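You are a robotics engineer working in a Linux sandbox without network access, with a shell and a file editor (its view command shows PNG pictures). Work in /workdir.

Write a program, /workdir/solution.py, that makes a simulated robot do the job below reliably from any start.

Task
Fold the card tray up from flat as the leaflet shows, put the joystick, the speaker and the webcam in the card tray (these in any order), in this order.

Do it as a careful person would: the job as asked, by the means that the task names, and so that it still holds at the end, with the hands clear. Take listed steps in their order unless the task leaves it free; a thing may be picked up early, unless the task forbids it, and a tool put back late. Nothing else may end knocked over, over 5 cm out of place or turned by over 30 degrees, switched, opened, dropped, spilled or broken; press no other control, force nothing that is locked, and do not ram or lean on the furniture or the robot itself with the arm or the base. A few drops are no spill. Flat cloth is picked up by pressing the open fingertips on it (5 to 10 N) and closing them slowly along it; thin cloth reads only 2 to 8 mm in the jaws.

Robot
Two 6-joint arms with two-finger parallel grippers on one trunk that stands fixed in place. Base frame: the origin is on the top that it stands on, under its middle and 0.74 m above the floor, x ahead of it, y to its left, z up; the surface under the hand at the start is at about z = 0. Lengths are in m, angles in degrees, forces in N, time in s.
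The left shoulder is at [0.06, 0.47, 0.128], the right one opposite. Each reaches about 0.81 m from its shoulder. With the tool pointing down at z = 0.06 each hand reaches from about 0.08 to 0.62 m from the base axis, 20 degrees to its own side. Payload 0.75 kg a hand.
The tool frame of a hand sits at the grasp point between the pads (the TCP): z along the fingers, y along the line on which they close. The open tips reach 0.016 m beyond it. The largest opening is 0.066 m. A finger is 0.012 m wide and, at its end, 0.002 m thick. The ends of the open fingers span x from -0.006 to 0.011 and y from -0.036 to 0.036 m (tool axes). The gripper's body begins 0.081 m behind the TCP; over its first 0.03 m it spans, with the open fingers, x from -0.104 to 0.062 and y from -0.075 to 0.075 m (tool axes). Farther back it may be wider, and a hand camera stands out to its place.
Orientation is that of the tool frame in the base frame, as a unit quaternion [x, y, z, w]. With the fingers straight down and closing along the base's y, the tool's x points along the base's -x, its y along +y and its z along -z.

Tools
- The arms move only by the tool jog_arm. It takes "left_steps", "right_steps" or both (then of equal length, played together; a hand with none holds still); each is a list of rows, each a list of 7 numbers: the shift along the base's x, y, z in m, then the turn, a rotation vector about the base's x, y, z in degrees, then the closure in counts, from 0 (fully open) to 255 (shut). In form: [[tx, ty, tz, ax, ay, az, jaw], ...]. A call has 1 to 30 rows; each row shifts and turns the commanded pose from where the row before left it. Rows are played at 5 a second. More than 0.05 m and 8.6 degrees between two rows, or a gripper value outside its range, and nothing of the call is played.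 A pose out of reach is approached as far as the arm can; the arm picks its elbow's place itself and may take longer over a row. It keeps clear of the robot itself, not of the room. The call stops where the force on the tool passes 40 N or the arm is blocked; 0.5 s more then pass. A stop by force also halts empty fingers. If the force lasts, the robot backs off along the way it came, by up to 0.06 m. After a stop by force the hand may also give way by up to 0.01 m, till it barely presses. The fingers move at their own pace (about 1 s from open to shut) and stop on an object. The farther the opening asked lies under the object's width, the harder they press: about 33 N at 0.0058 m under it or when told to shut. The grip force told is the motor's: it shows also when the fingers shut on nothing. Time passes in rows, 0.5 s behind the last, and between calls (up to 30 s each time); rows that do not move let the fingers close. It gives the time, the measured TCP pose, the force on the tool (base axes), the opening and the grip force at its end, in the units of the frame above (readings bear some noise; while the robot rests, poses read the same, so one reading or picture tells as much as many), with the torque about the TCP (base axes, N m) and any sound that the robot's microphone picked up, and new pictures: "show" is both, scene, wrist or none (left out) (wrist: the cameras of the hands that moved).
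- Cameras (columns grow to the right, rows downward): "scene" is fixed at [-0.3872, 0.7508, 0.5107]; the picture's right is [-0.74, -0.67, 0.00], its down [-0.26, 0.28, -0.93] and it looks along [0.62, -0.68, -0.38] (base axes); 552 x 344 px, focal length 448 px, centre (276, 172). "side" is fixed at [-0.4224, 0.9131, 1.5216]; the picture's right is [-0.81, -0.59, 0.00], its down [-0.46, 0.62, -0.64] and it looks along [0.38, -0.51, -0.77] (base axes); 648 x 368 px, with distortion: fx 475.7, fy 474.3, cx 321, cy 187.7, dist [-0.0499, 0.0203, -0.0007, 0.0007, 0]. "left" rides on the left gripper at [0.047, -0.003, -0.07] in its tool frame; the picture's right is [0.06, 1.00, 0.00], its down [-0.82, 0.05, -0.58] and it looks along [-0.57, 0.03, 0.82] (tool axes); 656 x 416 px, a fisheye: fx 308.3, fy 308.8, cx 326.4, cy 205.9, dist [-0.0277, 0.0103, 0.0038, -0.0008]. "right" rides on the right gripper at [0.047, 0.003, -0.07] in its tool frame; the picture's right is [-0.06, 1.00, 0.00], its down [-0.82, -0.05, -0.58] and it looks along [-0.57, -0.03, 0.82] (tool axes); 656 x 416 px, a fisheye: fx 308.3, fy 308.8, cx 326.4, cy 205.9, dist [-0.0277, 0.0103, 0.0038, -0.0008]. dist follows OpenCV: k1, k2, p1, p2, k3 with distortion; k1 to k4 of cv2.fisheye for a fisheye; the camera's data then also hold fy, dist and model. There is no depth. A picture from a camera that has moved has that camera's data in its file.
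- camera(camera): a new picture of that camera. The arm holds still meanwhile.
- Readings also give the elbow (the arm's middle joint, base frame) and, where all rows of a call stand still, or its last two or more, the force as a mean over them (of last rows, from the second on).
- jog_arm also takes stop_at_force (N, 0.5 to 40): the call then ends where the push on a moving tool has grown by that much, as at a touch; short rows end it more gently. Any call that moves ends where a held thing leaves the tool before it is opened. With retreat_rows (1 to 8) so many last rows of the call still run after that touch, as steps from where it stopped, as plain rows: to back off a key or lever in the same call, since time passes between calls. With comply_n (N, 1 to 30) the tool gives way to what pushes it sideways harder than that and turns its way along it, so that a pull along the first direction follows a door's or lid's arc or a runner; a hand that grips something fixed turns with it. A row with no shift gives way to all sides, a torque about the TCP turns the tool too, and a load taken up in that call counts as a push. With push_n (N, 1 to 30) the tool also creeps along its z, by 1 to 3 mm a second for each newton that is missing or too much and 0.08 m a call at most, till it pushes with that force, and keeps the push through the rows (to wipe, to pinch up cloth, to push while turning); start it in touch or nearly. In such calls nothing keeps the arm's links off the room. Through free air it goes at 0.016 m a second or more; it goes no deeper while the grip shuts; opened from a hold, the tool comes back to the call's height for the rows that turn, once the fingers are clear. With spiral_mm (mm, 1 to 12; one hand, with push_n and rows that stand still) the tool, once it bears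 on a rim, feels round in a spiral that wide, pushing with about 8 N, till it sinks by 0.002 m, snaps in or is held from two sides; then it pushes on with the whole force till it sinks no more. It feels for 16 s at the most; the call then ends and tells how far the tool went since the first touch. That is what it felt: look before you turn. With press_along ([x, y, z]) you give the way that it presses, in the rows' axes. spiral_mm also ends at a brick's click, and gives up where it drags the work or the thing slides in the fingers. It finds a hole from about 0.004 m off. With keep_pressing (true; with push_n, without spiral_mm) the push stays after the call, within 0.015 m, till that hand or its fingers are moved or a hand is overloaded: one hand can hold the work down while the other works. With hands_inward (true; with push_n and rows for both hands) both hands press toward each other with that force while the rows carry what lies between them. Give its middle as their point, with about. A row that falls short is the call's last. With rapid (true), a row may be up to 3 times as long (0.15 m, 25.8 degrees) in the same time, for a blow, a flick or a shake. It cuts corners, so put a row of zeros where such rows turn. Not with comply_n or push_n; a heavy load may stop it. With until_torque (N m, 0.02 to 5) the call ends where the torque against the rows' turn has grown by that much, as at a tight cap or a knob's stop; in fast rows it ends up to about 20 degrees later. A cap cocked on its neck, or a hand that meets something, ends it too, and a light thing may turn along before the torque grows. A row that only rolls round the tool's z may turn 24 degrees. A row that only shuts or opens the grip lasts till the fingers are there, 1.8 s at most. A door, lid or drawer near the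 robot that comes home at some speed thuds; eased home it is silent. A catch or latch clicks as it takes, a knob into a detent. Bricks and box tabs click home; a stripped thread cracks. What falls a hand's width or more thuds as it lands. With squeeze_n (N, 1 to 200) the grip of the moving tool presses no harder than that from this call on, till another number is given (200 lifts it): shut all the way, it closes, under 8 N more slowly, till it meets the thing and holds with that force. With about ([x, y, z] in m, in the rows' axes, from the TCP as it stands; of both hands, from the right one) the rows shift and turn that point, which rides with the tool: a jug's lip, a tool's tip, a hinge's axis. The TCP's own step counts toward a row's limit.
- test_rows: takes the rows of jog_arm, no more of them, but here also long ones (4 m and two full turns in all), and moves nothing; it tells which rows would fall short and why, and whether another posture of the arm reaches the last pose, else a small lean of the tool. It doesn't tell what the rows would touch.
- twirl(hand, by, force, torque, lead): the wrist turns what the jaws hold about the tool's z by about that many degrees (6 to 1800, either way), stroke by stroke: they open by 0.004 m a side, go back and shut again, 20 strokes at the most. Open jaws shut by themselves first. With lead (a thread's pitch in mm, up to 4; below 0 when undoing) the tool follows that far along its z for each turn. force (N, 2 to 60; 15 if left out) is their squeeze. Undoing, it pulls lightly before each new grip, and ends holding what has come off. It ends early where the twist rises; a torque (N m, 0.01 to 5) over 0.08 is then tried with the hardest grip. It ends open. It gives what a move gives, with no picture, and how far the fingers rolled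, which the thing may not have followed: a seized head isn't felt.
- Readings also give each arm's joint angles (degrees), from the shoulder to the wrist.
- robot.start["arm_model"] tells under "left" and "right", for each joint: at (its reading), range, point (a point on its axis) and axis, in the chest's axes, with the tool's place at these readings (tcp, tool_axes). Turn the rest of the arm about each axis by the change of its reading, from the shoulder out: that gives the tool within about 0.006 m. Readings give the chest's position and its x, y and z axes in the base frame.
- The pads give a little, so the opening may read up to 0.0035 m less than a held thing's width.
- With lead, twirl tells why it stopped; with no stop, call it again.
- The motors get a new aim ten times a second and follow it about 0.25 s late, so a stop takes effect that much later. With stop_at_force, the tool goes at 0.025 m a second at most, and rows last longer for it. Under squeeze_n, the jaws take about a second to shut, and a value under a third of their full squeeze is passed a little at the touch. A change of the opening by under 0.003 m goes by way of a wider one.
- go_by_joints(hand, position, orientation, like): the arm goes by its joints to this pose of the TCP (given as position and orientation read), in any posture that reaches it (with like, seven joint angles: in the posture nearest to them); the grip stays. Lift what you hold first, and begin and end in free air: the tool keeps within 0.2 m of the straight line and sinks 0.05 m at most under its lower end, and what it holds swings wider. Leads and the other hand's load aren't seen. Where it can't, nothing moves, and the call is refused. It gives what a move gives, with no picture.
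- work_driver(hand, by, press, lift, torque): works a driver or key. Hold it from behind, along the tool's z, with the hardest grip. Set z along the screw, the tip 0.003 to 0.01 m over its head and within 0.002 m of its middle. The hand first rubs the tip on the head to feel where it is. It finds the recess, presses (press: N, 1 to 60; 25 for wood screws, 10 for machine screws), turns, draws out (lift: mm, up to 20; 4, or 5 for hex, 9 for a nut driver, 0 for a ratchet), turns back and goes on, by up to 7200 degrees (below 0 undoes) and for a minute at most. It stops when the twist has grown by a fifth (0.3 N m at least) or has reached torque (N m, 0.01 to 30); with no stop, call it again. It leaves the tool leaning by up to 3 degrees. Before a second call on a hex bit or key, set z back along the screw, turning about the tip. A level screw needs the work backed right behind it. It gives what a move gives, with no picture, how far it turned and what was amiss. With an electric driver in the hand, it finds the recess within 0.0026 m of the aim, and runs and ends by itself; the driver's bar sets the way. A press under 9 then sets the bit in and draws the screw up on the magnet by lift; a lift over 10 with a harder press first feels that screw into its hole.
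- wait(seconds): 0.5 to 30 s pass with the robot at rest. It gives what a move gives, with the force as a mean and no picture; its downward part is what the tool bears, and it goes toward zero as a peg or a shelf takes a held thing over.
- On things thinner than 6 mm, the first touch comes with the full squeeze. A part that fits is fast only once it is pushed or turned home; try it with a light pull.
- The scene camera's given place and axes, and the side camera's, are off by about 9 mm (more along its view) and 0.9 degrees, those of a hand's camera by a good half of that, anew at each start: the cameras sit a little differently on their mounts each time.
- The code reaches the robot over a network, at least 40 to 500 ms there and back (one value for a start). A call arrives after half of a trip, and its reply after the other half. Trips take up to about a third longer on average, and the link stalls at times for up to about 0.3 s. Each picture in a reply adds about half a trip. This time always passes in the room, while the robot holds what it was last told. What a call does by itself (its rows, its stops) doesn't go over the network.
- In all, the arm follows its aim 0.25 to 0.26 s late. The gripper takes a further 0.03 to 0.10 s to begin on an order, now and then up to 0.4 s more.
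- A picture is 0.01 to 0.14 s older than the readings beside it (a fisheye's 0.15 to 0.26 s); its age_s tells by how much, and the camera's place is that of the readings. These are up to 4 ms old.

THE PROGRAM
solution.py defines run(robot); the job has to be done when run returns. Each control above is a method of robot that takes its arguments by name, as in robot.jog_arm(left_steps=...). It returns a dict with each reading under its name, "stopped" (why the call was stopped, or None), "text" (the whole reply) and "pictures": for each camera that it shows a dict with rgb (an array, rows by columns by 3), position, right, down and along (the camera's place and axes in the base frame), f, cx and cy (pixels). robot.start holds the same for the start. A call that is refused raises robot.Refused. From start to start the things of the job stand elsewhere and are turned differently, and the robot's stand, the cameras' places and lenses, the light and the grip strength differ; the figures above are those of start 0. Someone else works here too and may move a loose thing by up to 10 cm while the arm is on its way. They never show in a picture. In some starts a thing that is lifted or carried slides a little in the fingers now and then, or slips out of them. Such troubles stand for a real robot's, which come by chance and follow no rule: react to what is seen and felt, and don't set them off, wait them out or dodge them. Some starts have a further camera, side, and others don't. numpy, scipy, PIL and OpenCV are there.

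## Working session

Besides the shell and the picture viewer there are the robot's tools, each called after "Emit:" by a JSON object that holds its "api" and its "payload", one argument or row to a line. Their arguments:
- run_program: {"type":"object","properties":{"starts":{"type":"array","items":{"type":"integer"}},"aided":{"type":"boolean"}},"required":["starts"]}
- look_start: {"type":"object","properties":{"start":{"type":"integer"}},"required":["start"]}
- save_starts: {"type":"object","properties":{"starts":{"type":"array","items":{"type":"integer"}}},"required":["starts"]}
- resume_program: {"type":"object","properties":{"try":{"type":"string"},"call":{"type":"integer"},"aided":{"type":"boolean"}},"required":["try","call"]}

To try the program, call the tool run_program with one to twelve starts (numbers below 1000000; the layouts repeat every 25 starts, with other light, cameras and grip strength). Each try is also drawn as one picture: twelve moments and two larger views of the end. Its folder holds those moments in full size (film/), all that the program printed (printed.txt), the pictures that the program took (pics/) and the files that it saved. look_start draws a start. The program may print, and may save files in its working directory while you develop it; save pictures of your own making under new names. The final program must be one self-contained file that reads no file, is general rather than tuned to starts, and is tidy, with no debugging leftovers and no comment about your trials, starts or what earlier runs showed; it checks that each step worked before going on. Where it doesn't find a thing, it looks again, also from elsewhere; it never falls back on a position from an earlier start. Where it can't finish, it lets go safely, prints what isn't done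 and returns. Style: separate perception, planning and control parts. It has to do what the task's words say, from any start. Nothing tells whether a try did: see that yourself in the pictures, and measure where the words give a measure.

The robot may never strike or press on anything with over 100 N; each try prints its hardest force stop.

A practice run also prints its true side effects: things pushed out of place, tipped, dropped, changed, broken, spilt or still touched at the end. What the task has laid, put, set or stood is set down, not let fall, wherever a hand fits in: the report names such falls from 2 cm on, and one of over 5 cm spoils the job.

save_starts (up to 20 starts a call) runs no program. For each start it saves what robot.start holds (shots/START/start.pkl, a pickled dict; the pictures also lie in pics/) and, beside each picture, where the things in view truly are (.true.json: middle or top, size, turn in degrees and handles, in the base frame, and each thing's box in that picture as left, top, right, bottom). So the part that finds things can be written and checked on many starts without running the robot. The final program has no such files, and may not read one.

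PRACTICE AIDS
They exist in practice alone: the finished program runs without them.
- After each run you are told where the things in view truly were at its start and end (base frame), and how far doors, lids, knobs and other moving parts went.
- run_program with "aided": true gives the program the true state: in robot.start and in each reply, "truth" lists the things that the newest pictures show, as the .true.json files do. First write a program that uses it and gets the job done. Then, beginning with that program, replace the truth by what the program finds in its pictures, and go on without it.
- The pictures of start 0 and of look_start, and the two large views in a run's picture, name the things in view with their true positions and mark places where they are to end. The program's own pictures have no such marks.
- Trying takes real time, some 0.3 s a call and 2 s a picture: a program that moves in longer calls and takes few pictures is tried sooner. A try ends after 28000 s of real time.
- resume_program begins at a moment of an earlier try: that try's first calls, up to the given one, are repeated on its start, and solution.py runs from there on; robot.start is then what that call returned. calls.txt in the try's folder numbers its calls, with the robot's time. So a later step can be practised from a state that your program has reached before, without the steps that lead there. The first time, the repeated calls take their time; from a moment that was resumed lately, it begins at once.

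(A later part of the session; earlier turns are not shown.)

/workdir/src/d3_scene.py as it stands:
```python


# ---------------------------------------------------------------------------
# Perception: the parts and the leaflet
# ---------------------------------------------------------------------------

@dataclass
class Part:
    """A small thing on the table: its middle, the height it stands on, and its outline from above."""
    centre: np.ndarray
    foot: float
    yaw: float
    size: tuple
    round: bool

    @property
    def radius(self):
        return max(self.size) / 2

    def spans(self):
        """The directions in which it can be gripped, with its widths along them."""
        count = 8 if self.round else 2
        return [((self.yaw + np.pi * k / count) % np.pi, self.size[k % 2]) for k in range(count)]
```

View /workdir/tmp/a.png

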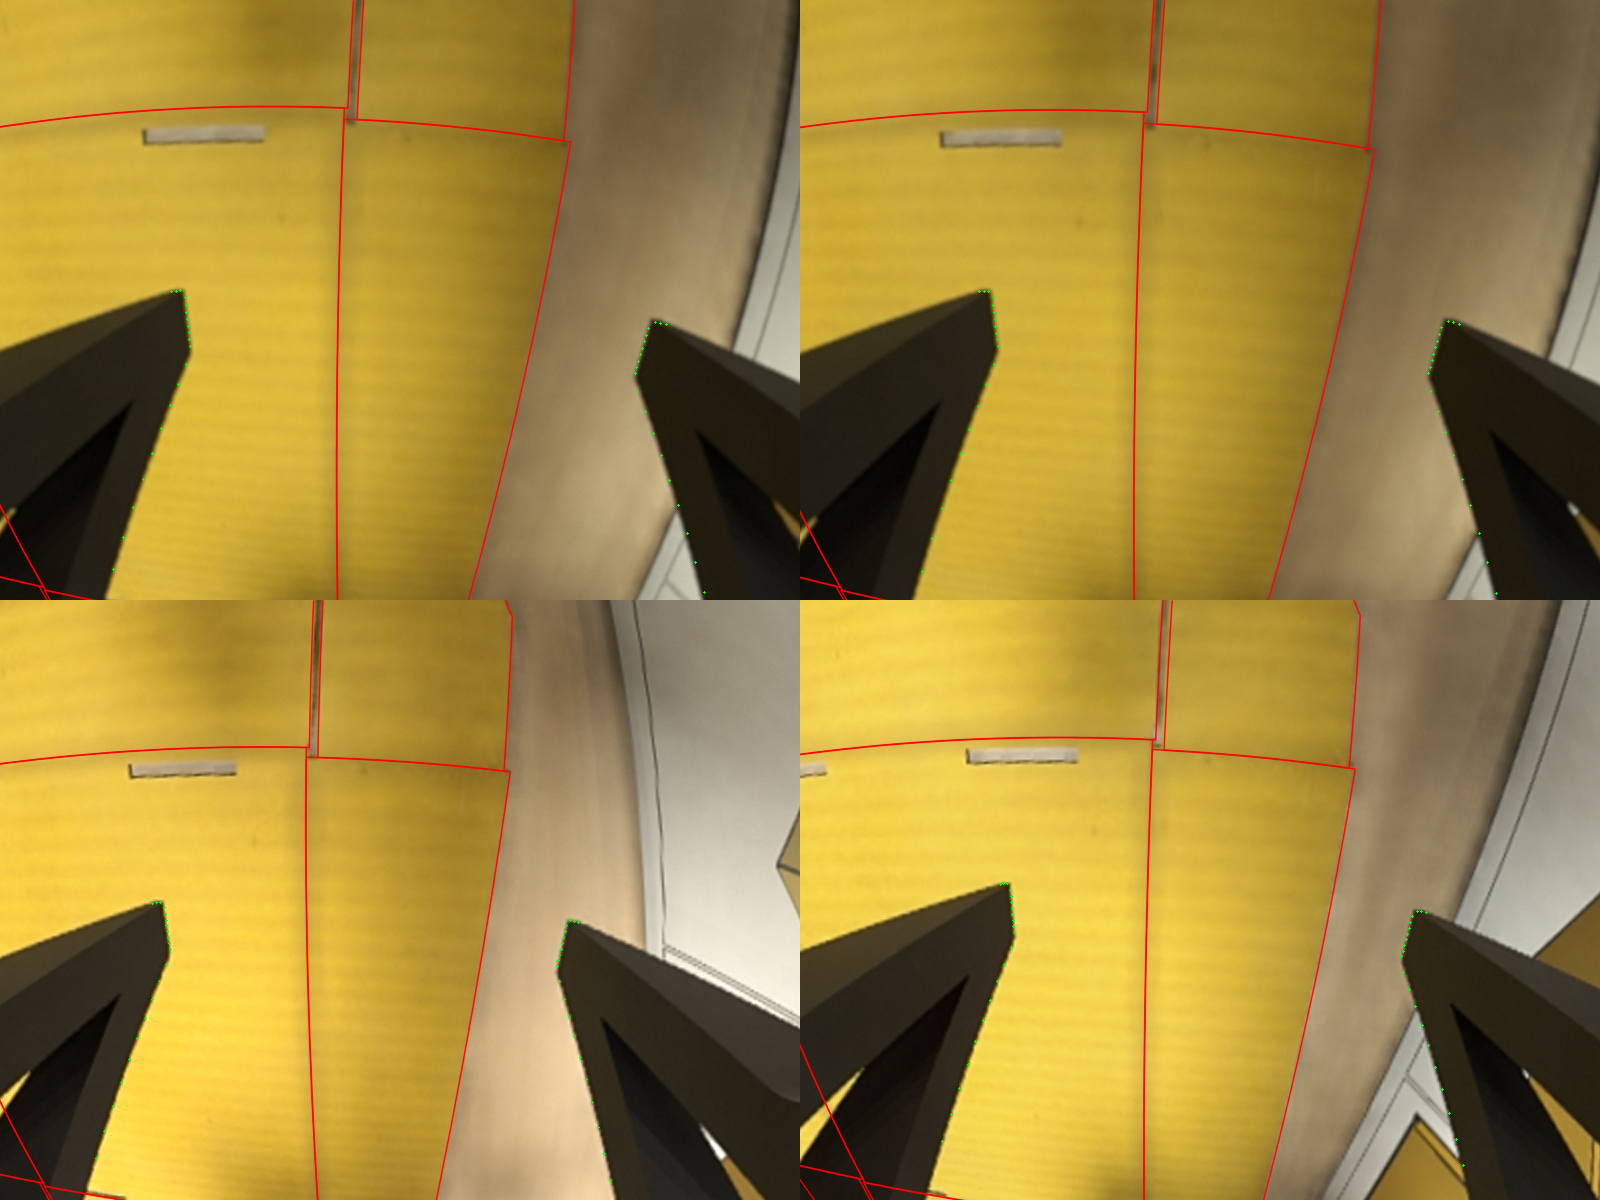

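```bash
cd /workdir; wc -l src/*.py dev/*.py | tail -60; cat b.sh; cat src/a_base.py src/b_card.py
```

```text
    81 src/a_base.py
    61 src/b2_arm.py
    75 src/b_card.py
    63 src/c_picture.py
     0 src/d2_read.py
    23 src/d3_scene.py
   281 src/d_fit.py
   195 src/e_rig.py
   495 src/f_plan.py
   298 src/g_job.py
    19 dev/cam.py
    22 dev/clear.py
    21 dev/e1.py
    18 dev/e2.py
    20 dev/e3.py
    15 dev/e4.py
    23 dev/e5.py
    15 dev/e6.py
    26 dev/e7.py
    38 dev/fit0.py
    50 dev/h.py
   118 dev/j7.py
    20 dev/k.py
    24 dev/kin.py
    20 dev/lg.py
    22 dev/lib.py
    76 dev/lib0.py
    49 dev/old_survey.py
    16 dev/r.py
     8 dev/sheet.py
    42 dev/x1.py
    44 dev/x2.py
    60 dev/x3.py
    68 dev/x4.py
    40 dev/x5.py
    97 dev/x6.py
   138 dev/x7.py
    53 dev/x8.py
    21 dev/x9.py
    25 dev/y1.py
    10 dev/y2.py
     5 dev/y3.py
     5 dev/y4.py
    10 dev/y5.py
  2810 total
#!/bin/bash
cd /workdir; touch src/d2_read.py; cat src/a_base.py src/b_card.py src/b2_arm.py src/c_picture.py src/d_fit.py src/d2_read.py src/d3_scene.py src/f_plan.py src/e_rig.py src/g_job.py dev/h.py "$@" > solution.py; python3 -m py_compile solution.py; date
import copy
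import re
from collections import Counter
from contextlib import suppress
from dataclasses import dataclass, field, replace

import cv2
import numpy as np
from scipy.optimize import least_squares
from scipy.spatial.transform import Rotation

MM = 0.001
HANDS = ('left', 'right')
SIGN = {'left': 1, 'right': -1}
X, Y, Z = np.eye(3)


class Failure(Exception):
    """A step of the job could not be done."""


# ---------------------------------------------------------------------------
# Geometry
# ---------------------------------------------------------------------------

def unit(v):
    v = np.asarray(v, float)
    return v / np.linalg.norm(v)


def rotvec_matrix(v):
    return cv2.Rodrigues(np.asarray(v, float))[0]


def matrix_rotvec(R):
    return Rotation.from_matrix(R).as_rotvec()


def turn(axis, degrees):
    return rotvec_matrix(np.asarray(axis, float) * np.radians(degrees))


def pose(R=None, p=(0, 0, 0)):
    T = np.eye(4)
    T[:3, :3] = np.eye(3) if R is None else R
    T[:3, 3] = p
    return T


def inverse(T):
    return pose(T[:3, :3].T, -T[:3, :3].T @ T[:3, 3])


def apply(T, points):
    return np.asarray(points, float) @ T[:3, :3].T + T[:3, 3]


def twist(x):
    """Pose from a shift and a rotation vector."""
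    return pose(rotvec_matrix(x[3:]), x[:3])


def untwist(T):
    return np.r_[T[:3, 3], matrix_rotvec(T[:3, :3])]


def planar(x, y, yaw):
    return pose(rotvec_matrix(Z * yaw), (x, y, 0))


def hinge(point, axis, degrees):
    R = turn(axis, degrees)
    return pose(R, point - R @ point)


def tool_axes(along, closing):
    """Orientation of a tool whose fingers point along one way and close along another."""
    z = unit(along)
    y = unit(closing - z * np.dot(closing, z))
    return np.column_stack([np.cross(y, z), y, z])


# ---------------------------------------------------------------------------
# The card blank. Its frame: origin on the table under the middle of the floor,
# x from the front wall to the back wall, y from the right end to the left end.
# ---------------------------------------------------------------------------

THICKNESS = 1.5 * MM
HALF_WIDTH = 66.0 * MM      # creases of the long walls
HALF_LENGTH = 95.8 * MM     # creases of the end walls
EAR_CREASE = 93.4 * MM
WALL_HEIGHT = 47.2 * MM
FLAP_EDGE = 193.4 * MM

CREASES = ('front', 'back', 'left front', 'left back', 'right front', 'right back',
           'left outer', 'left top', 'left inner', 'right outer', 'right top', 'right inner')
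CREASE = {name: i for i, name in enumerate(CREASES)}


class Panel:
    """A stiff part of the blank: its outline when flat (mm) and the crease it turns about."""

    def __init__(self, name, outline, parent=None, point=(0, 0), axis=X):
        self.name, self.parent, self.axis = name, parent, np.asarray(axis, float)
        self.point = np.array([point[0] * MM, point[1] * MM, THICKNESS / 2])
        corners = np.array(outline, float) * MM
        if cv2.contourArea(np.float32(outline), True) < 0:
            corners = corners[::-1]
        rim, marks, normals = [], [], []
        for a, b in zip(corners, np.roll(corners, -1, axis=0)):
            length = np.linalg.norm(b - a)
            n = max(1, round(length / (5 * MM)))
            rim += [a + (b - a) * k / n for k in range(n)]
            if length > 10 * MM:
                marks += [a + (b - a) * (k + 0.5) / n for k in range(n)]
                normals += [np.array([b[1] - a[1], a[0] - b[0]]) / length] * n
        self.corners, self.rim, self.marks = (np.c_[v, np.full(len(v), THICKNESS / 2)] for v in (corners, rim, marks))
        self.normals = np.c_[normals, np.zeros(len(normals))]


def blank_panels():
    def strip(sy, near, far, near_half, far_half):
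        return [(-near_half, sy * near), (near_half, sy * near), (far_half, sy * far), (-far_half, sy * far)]

    panels = [Panel('floor', strip(1, -95.8, 95.8, 66, 66))]
    ear = [(68.7, 93.4), (111.7, 93.4), (109.3, 130), (96, 155), (72, 155), (68.7, 151.5)]
    for wall, sx in (('front', -1), ('back', 1)):
        outline = [(sx * 66, -93.4), (sx * 113.2, -93.4), (sx * 113.2, 93.4), (sx * 66, 93.4)]
        panels.append(Panel(wall, outline, 'floor', (sx * 66, 0), -sx * Y))
        for end, sy in SIGN.items():
            outline = [(sx * x, sy * y) for x, y in ear]
            panels.append(Panel(f'{end} {wall}', outline, wall, (0, sy * 93.4), sy * X))
    for end, sy in SIGN.items():
        parent = 'floor'
        for part, near, far, halves in (('outer', 95.8, 142.7, (66.7, 66.7)),
                                        ('top', 142.7, 147.4, (64, 63.8)),
                                        ('inner', 147.4, 193.4, (63.8, 61))):
            name = f'{end} {part}'
            panels.append(Panel(name, strip(sy, near, far, *halves), parent, (0, sy * near), sy * X))
            parent = name
    return panels


PANELS = blank_panels()
CARRIED = {panel.name: [index] for index, panel in enumerate(PANELS)}
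for _panel in PANELS[:0:-1]:
    CARRIED[_panel.parent] += CARRIED[_panel.name]


def panel_poses(angles):
    """Where each panel is, in the card's frame, with the creases bent by these angles."""
    poses = {'floor': np.eye(4)}
    for panel in PANELS[1:]:
        poses[panel.name] = poses[panel.parent] @ hinge(panel.point, panel.axis, angles[CREASE[panel.name]])
    return poses
```

```bash
cd /workdir; cat src/b2_arm.py src/c_picture.py src/d_fit.py src/d3_scene.py
```

```text
# ---------------------------------------------------------------------------
# The arms: waist, shoulder, elbow, forearm roll, wrist pitch, wrist roll
# ---------------------------------------------------------------------------

UPPER_ARM = np.array([0.06, 0, 0.3])
FOREARM = 0.3
WRIST_TO_TCP = 0.2
JOINT_RANGE = np.radians([[-175, -104, 2, -175, -105, -175], [175, 70, 178, 175, 126, 175]])
FULL_OPENING = 0.066
TIP = np.array([3.5 * MM, 0, 15.6 * MM])    # middle of the end of the shut fingers, in the tool frame
TIP_HALF_WIDTH = 5 * MM


def forward(shoulder, q):
    """Tool pose and Jacobian at these joint angles."""
    waist = rotvec_matrix(Z * q[0])
    upper = waist @ rotvec_matrix(Y * q[1])
    fore = upper @ rotvec_matrix(Y * (q[2] - np.pi / 2))
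    rolled = fore @ rotvec_matrix(X * q[3])
    pitched = rolled @ rotvec_matrix(Y * q[4])
    flange = pitched @ rotvec_matrix(X * q[5])
    elbow = shoulder + upper @ UPPER_ARM
    wrist = elbow + fore[:, 0] * FOREARM
    tcp = wrist + flange[:, 0] * WRIST_TO_TCP
    axes = np.array([Z, waist[:, 1], waist[:, 1], fore[:, 0], rolled[:, 1], flange[:, 0]])
    levers = tcp - np.array([shoulder, shoulder, elbow, wrist, wrist, wrist])
    R = np.column_stack([-flange[:, 2], flange[:, 1], flange[:, 0]])
    return pose(R, tcp), np.hstack([np.cross(axes, levers), axes]).T


def pose_error(goal, T):
    return np.r_[goal[:3, 3] - T[:3, 3], matrix_rotvec(goal[:3, :3] @ T[:3, :3].T)]


def moved(T, way):
    """A pose shifted and turned along the base's axes."""
    return pose(rotvec_matrix(way[3:]) @ T[:3, :3], T[:3, 3] + way[:3])


def solve_joints(shoulder, goal, q):
    """The joint angles near q that put the tool at the goal."""
    for _ in range(40):
        T, J = forward(shoulder, q)
        error = pose_error(goal, T)
        if np.abs(error).max() < 1e-5:
            return q
        step = np.linalg.solve(J.T @ J + 1e-6 * np.eye(6), J.T @ error)
        q = q + step * min(1, 0.4 / np.abs(step).max())
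    raise Failure('a pose is out of reach')


def fingertip(side=0, opening=0.0):
    """The end of one finger's inner face (side +1 or -1 along the tool's y), in the tool frame."""
    return TIP + Y * side * opening / 2


def tool_at(point, R, tip=TIP):
    """The tool pose that puts a point of the tool at a place."""
    return pose(R, np.asarray(point, float) - R @ tip)


# ---------------------------------------------------------------------------
# Perception: pictures
# ---------------------------------------------------------------------------

class Picture:
    """A picture with its lens. Camera axes: x to the right, y down, z along the view."""

    def __init__(self, data):
        self.rgb = cv2.GaussianBlur(np.asarray(data['rgb'], np.float32), (0, 0), 0.7)
        self.height, self.width = self.rgb.shape[:2]
        self.focal = np.array([data['f'], data.get('fy', data['f'])], float)
        self.centre = np.array([data['cx'], data['cy']], float)
        self.dist = np.array(data.get('dist', np.zeros(5)), float)
        self.fisheye = data.get('model') == 'fisheye'
        u, _, vt = np.linalg.svd(np.column_stack([data['right'], data['down'], data['along']]))
        self.told_pose = pose(u @ vt, data['position'])
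        red, green, blue = np.moveaxis(self.rgb, -1, 0)
        self.brightness = self.rgb.max(axis=-1)
        self.yellowness = 1 - (2 * blue + 8) / (red + green + 8)
        self.yellowness[green < 0.55 * red] = 0

    def project(self, points):
        x, y, z = np.moveaxis(np.asarray(points, float), -1, 0)
        k = self.dist
        if self.fisheye:
            r = np.hypot(x, y) + 1e-12
            t = np.minimum(np.arctan2(r, z), 1.7)
            t2 = t * t
            scale = t * (1 + t2 * (k[0] + t2 * (k[1] + t2 * (k[2] + t2 * k[3])))) / r
            x, y = x * scale, y * scale
        else:
            x, y = x / np.maximum(z, 1e-3), y / np.maximum(z, 1e-3)
            r2 = np.minimum(x * x + y * y, 2.0)
            scale = 1 + r2 * (k[0] + r2 * (k[1] + r2 * k[4]))
            x, y = (x * scale + 2 * k[2] * x * y + k[3] * (r2 + 2 * x * x),
                    y * scale + k[2] * (r2 + 2 * y * y) + 2 * k[3] * x * y)
        return np.stack([x, y], axis=-1) * self.focal + self.centre

    def rays(self, pixels):
        """Unit directions through pixels of a fisheye."""
        xy = (np.asarray(pixels, float) - self.centre) / self.focal
        bent = np.linalg.norm(xy, axis=-1, keepdims=True) + 1e-12
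        t, k = bent, self.dist
        for _ in range(8):
            t2 = t * t
            t = bent / (1 + t2 * (k[0] + t2 * (k[1] + t2 * (k[2] + t2 * k[3]))))
        return np.concatenate([xy / bent * np.sin(t), np.cos(t)], axis=-1)

    def shows(self, pixels, margin=3):
        u, v = np.moveaxis(pixels, -1, 0)
        inside = (u > margin) & (v > margin) & (u < self.width - 1 - margin) & (v < self.height - 1 - margin)
        if self.fisheye:
            inside &= np.linalg.norm(pixels - self.centre, axis=-1) < 0.49 * self.width - margin
        return inside

    @staticmethod
    def sample(image, pixels):
        pixels = np.float32(pixels)
        grid = pixels if pixels.ndim == 3 else pixels[:, None]
        values = cv2.remap(image, grid[..., 0], grid[..., 1], cv2.INTER_LINEAR, borderMode=cv2.BORDER_REPLICATE)
        return values if pixels.ndim == 3 else values[:, 0]


# ---------------------------------------------------------------------------
# Perception: the card
# ---------------------------------------------------------------------------

YELLOW = 0.48


@dataclass
class Card:
    """Where the card lies and how far its creases are bent (degrees)."""
    place: np.ndarray
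    angles: np.ndarray = field(default_factory=lambda: np.zeros(len(CREASES)))

    @property
    def frame(self):
        return planar(*self.place)

    def angle(self, crease):
        return self.angles[CREASE[crease]]

    def bent(self, angles):
        card = Card(self.place.copy(), self.angles.copy())
        for crease, angle in angles.items():
            card.angles[CREASE[crease]] = angle
        return card


def card_points(card):
    """The corners of all the card's panels in the base frame."""
    poses = panel_poses(card.angles)
    return np.vstack([apply(card.frame @ poses[panel.name], panel.corners) for panel in PANELS])


@dataclass
class View:
    """A picture with the pose of its camera and the joint readings of the arm that carries it."""
    picture: Picture
    camera: np.ndarray
    hand: str
    joints: np.ndarray
    opening: float


@dataclass
class Edges:
    """Points on the card's outline as one camera should see them."""
    panels: np.ndarray
    points: np.ndarray
    outward: np.ndarray
    pixels: np.ndarray
    normals: np.ndarray

    def __getitem__(self, which):
        return Edges(*(values[which] for values in vars(self).values()))

    def __len__(self):
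        return len(self.panels)


def image_normals(picture, points, along, outward):
    """Pixels of points on an edge (camera frame) and the edge's outward normals in the picture."""
    pixels = picture.project(points)
    tangents = picture.project(points + along * 1e-4) - pixels
    normals = np.c_[tangents[:, 1], -tangents[:, 0]] / (np.linalg.norm(tangents, axis=1, keepdims=True) + 1e-12)
    away = picture.project(points + outward * 1e-4) - pixels
    return pixels, normals * np.sign((normals * away).sum(axis=1))[:, None]


def outline(picture, camera, card):
    """The edges of the card that stand against something other than card."""
    to_camera = inverse(camera)
    poses = {name: card.frame @ T for name, T in panel_poses(card.angles).items()}
    covered = np.zeros((picture.height, picture.width), np.uint8)
    parts = []
    for index, panel in enumerate(PANELS):
        T = poses[panel.name]
        face = Z * THICKNESS / 2 * np.sign(apply(inverse(T), camera[:3, 3])[2] - THICKNESS / 2)
        cv2.fillPoly(covered, [np.int32(picture.project(apply(to_camera @ T, panel.rim + face)) * 8)], 1, shift=3)
        points, outward = apply(T, panel.marks + face), panel.normals @ T[:3, :3].T
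        seen = image_normals(picture, apply(to_camera, points), np.cross(T[:3, 2], outward) @ camera[:3, :3],
                             outward @ camera[:3, :3])
        parts.append((np.full(len(points), index), points, outward, *seen))
    edges = Edges(*map(np.concatenate, zip(*parts)))
    clear = picture.shows(edges.pixels)
    for gap in (2.5, 6):
        clear &= picture.sample(np.float32(covered), edges.pixels + edges.normals * gap) < 0.3
    return edges[clear]


def profiles(edges_pixels, normals, reach):
    steps = np.arange(-reach - 3, reach + 3.01, 0.5)
    return steps, edges_pixels[:, None] + normals[:, None] * steps[None, :, None]


def nearest_step(steps, values, candidates):
    """Per profile: whether it has a candidate, and the exact place of the falling step nearest to its middle."""
    inner = np.arange(6, len(steps) - 7)
    rows = np.arange(len(values))
    best = np.where(candidates, np.abs(steps[inner]), np.inf).argmin(axis=1)
    found, at = candidates[rows, best], inner[best]
    window = values[rows[:, None], at[:, None] + np.arange(-5, 7)]
    share = np.clip((window - window[:, -1:]) / (window[:, :1] - window[:, -1:] + 1e-6), 0, 1)
    return found, steps[at - 5] - 0.25 + 0.5 * share.sum(axis=1)


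def find_outline(picture, edges, reach):
    """How far along its normal each edge point lies from where yellow ends in the picture."""
    steps, lines = profiles(edges.pixels, edges.normals, reach)
    yellow, light = picture.sample(picture.yellowness, lines), picture.sample(picture.brightness, lines)
    shown = picture.shows(lines, 1)
    i = np.arange(6, len(steps) - 7)
    ends = ((yellow[:, i] >= YELLOW) & (yellow[:, i + 1] < YELLOW)
            & (yellow[:, i - 5] > YELLOW + 0.05) & (yellow[:, i + 6] < YELLOW - 0.05)
            & (light[:, i + 6] > 0.65 * light[:, i - 5]) & (light[:, i - 5] > 45)
            & shown[:, i - 5] & shown[:, i + 6])
    return nearest_step(steps, yellow, ends)


def search_card(view, card, span, turns):
    """The place within span of the present one where the card's outline best fits the yellow in a view."""
    picture = view.picture
    evidence = np.where(picture.yellowness > YELLOW, 1, -1) * (picture.brightness > 70)
    evidence = cv2.GaussianBlur(np.float32(evidence), (0, 0), 3)
    whole = copy.copy(picture)
    whole.shows = lambda pixels: np.ones(len(pixels), bool)
    edges = outline(whole, view.camera, card)[::3]
    probes = apply(inverse(card.frame), np.vstack([edges.points - edges.outward * 12 * MM,
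                                                   edges.points + edges.outward * 12 * MM]))
    weights = np.repeat([1.0, -1.0], len(edges))
    ticks = np.arange(-span, span + 1e-6, 8 * MM)
    shifts = np.array([(x, y, 0) for x in ticks for y in ticks])
    best = (-np.inf, card.place)
    for yaw in card.place[2] + np.radians(np.arange(-turns, turns + 1, 5)):
        points = apply(planar(*card.place[:2], yaw), probes) + shifts[:, None]
        pixels = picture.project(apply(inverse(view.camera), points))
        scores = (picture.sample(evidence, pixels) * picture.shows(pixels)) @ weights
        k = scores.argmax()
        if scores[k] > best[0]:
            best = (scores[k], np.r_[card.place[:2] + shifts[k, :2], yaw])
    return Card(best[1], card.angles.copy())


@dataclass
class Fit:
    card: Card
    cameras: list
    matches: list
    spread: np.ndarray
    expected: int

    @property
    def matched(self):
        return sum(len(edges) for edges in self.matches)


def edge_jacobian(picture, camera, card, edges):
    """How edge points move along their normals with the card's place and angles, and with the camera's pose."""
    local = apply(inverse(camera), edges.points)
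    slope = np.stack([((picture.project(local + axis * 1e-5) - edges.pixels) * edges.normals).sum(axis=1) / 1e-5
                      for axis in (X, Y, Z)], axis=1)
    pull = slope @ camera[:3, :3].T
    by_card = np.zeros((len(edges), 3 + len(CREASES)))
    by_card[:, :2] = pull[:, :2]
    by_card[:, 2] = np.cross(edges.points - card.frame[:3, 3], pull)[:, 2]
    poses = panel_poses(card.angles)
    for panel in PANELS[1:]:
        T = card.frame @ poses[panel.name]
        moment = np.cross(edges.points - apply(T, panel.point), pull) @ (T[:3, :3] @ panel.axis)
        by_card[:, 3 + CREASE[panel.name]] = np.radians(moment) * np.isin(edges.panels, CARRIED[panel.name])
    return by_card, -np.hstack([slope, np.cross(local, slope)])


def fit_card(views, prior, card_spread, camera_spread, reaches=(16, 10, 6, 4, 3)):
    """Fits the card's place and angles, and a small correction of each camera, to the edges in some views."""
    size = len(card_spread)
    stiffness = np.diag(np.concatenate([card_spread] + [camera_spread] * len(views)) ** -2.0)
    x = np.zeros(len(stiffness))
    for reach in reaches:
        card = Card(prior.place + x[:3], prior.angles + x[3:size])
        rows, gaps, matches, expected = [], [], [], 0
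        for k, view in enumerate(views):
            own = slice(size + 6 * k, size + 6 * k + 6)
            camera = view.camera @ twist(x[own])
            edges = outline(view.picture, camera, card)
            expected += len(edges)
            found, gap = find_outline(view.picture, edges, reach) if len(edges) else (np.zeros(0, bool), np.zeros(0))
            edges, gap = edges[found], gap[found]
            J = np.zeros((len(edges), len(x)))
            J[:, :size], J[:, own] = edge_jacobian(view.picture, camera, card, edges)
            edges.pixels = edges.pixels + edges.normals * gap[:, None]
            edges.points = apply(inverse(card.frame), edges.points)
            rows.append(J), gaps.append(gap), matches.append(edges)
        J, gap = np.vstack(rows), np.concatenate(gaps)
        step = np.zeros(len(x))
        for scale in np.geomspace(reach, max(0.6, reach / 6), 6):
            weights = 1 / (1 + ((gap - J @ step) / scale) ** 2) / max(1.0, reach / 6) ** 2
            information = J.T @ (J * weights[:, None]) + stiffness
            step = np.linalg.solve(information, J.T @ (weights * gap) - stiffness @ x)
        x = x + step
    good = np.split(np.abs(gap - J @ step) < 1.2, np.cumsum([len(edges) for edges in matches])[:-1])
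    return Fit(Card(prior.place + x[:3], prior.angles + x[3:size]),
               [view.camera @ twist(d) for view, d in zip(views, x[size:].reshape(-1, 6))],
               [edges[keep] for edges, keep in zip(matches, good)],
               np.sqrt(np.diag(np.linalg.inv(information))[:size]), expected)


# ---------------------------------------------------------------------------
# Perception: where the fingers and the hand cameras truly are
# ---------------------------------------------------------------------------

MOUNT_SPREAD = np.array([4 * MM] * 3 + [np.radians(0.6)] * 3)
OFFSET_SPREAD = np.radians([1, 0.7, 0.7, 2.5, 2, 2.5])


def finger_outline(opening):
    """Points on the edges of the fingers' inner faces, with the edges' directions and normals (tool frame)."""
    stretches = [((-0.5, 15.6), (7.3, 15.6), 8), ((-7.8, -25), (-2.0, 13), 10), ((9.1, 14), (10.6, 10.5), 3)]
    points, along = [], []
    for side in (-1, 1):
        for a, b, count in stretches:
            a, b = (np.array([x * MM, side * opening / 2, z * MM]) for x, z in (a, b))
            points += list(np.linspace(a, b, count))
            along += [unit(b - a)] * count
    return np.array(points), np.array(along), np.cross(along, Y)


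def find_fingers(views, mount):
    """Where the edges of the open fingers lie in the pictures of a hand's camera."""
    picture = views[0].picture
    light = np.max([view.picture.brightness / np.percentile(view.picture.brightness, 75) for view in views], axis=0)
    points, along, outward = finger_outline(views[0].opening)
    x = np.zeros(6)
    for reach in (40, 25, 12, 6, 3):
        M = inverse(mount @ twist(x))
        pixels, normals = image_normals(picture, apply(M, points), along @ M[:3, :3].T, outward @ M[:3, :3].T)
        steps, lines = profiles(pixels, normals, reach)
        dark = -picture.sample(np.float32(light), lines)
        i = np.arange(6, len(steps) - 7)
        found, gap = nearest_step(steps, dark, (dark[:, i] >= -0.6) & (dark[:, i + 1] < -0.6))
        seen = points[found], (pixels + normals * gap[:, None])[found], normals[found]

        def misfit(d):
            return np.r_[edge_gaps(picture, mount @ twist(d), *seen), d / MOUNT_SPREAD]

        x = least_squares(misfit, x, loss='soft_l1', f_scale=max(1, reach / 6), x_scale=MOUNT_SPREAD).x
    return seen, mount @ twist(x)


def edge_gaps(picture, camera, points, pixels, normals):
    return ((picture.project(apply(inverse(camera), points)) - pixels) * normals).sum(axis=1)


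def calibrate(arms, sightings, place):
    """Joint offsets and camera mounts from views of the flat card, and the card's place."""
    fingers = {hand: find_fingers([view for view, _ in sightings if view.hand == hand], arm.told_mount)
               for hand, arm in arms.items()}
    spread = np.r_[OFFSET_SPREAD, MOUNT_SPREAD]
    spread = np.r_[spread, spread, 0.05, 0.05, 0.2]

    def unpack(x):
        own = {hand: x[12 * k:12 * k + 12] for k, hand in enumerate(HANDS)}
        return {hand: (v[:6], arms[hand].told_mount @ twist(v[6:])) for hand, v in own.items()}, place + x[24:]

    def misfit(x):
        models, card_place = unpack(x)
        gaps = [x / spread]
        for view, edges in sightings:
            offsets, mount = models[view.hand]
            camera = forward(arms[view.hand].shoulder, view.joints + offsets)[0] @ mount
            gaps.append(edge_gaps(view.picture, inverse(planar(*card_place)) @ camera,
                                  edges.points, edges.pixels, edges.normals) / 2)
        for hand, (seen, _) in fingers.items():
            picture = next(view.picture for view, _ in sightings if view.hand == hand)
            gaps.append(edge_gaps(picture, models[hand][1], *seen) / 0.5)
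        return np.concatenate(gaps)

    result = least_squares(misfit, np.zeros(27), x_scale=spread, method='lm')
    result = least_squares(misfit, result.x, x_scale=spread, loss='soft_l1', max_nfev=8)
    return (*unpack(result.x), np.median(np.abs(result.fun[27:])) * 2)



# ---------------------------------------------------------------------------
# Perception: the parts and the leaflet
# ---------------------------------------------------------------------------

@dataclass
class Part:
    """A small thing on the table: its middle, the height it stands on, and its outline from above."""
    centre: np.ndarray
    foot: float
    yaw: float
    size: tuple
    round: bool

    @property
    def radius(self):
        return max(self.size) / 2

    def spans(self):
        """The directions in which it can be gripped, with its widths along them."""
        count = 8 if self.round else 2
        return [((self.yaw + np.pi * k / count) % np.pi, self.size[k % 2]) for k in range(count)]
```

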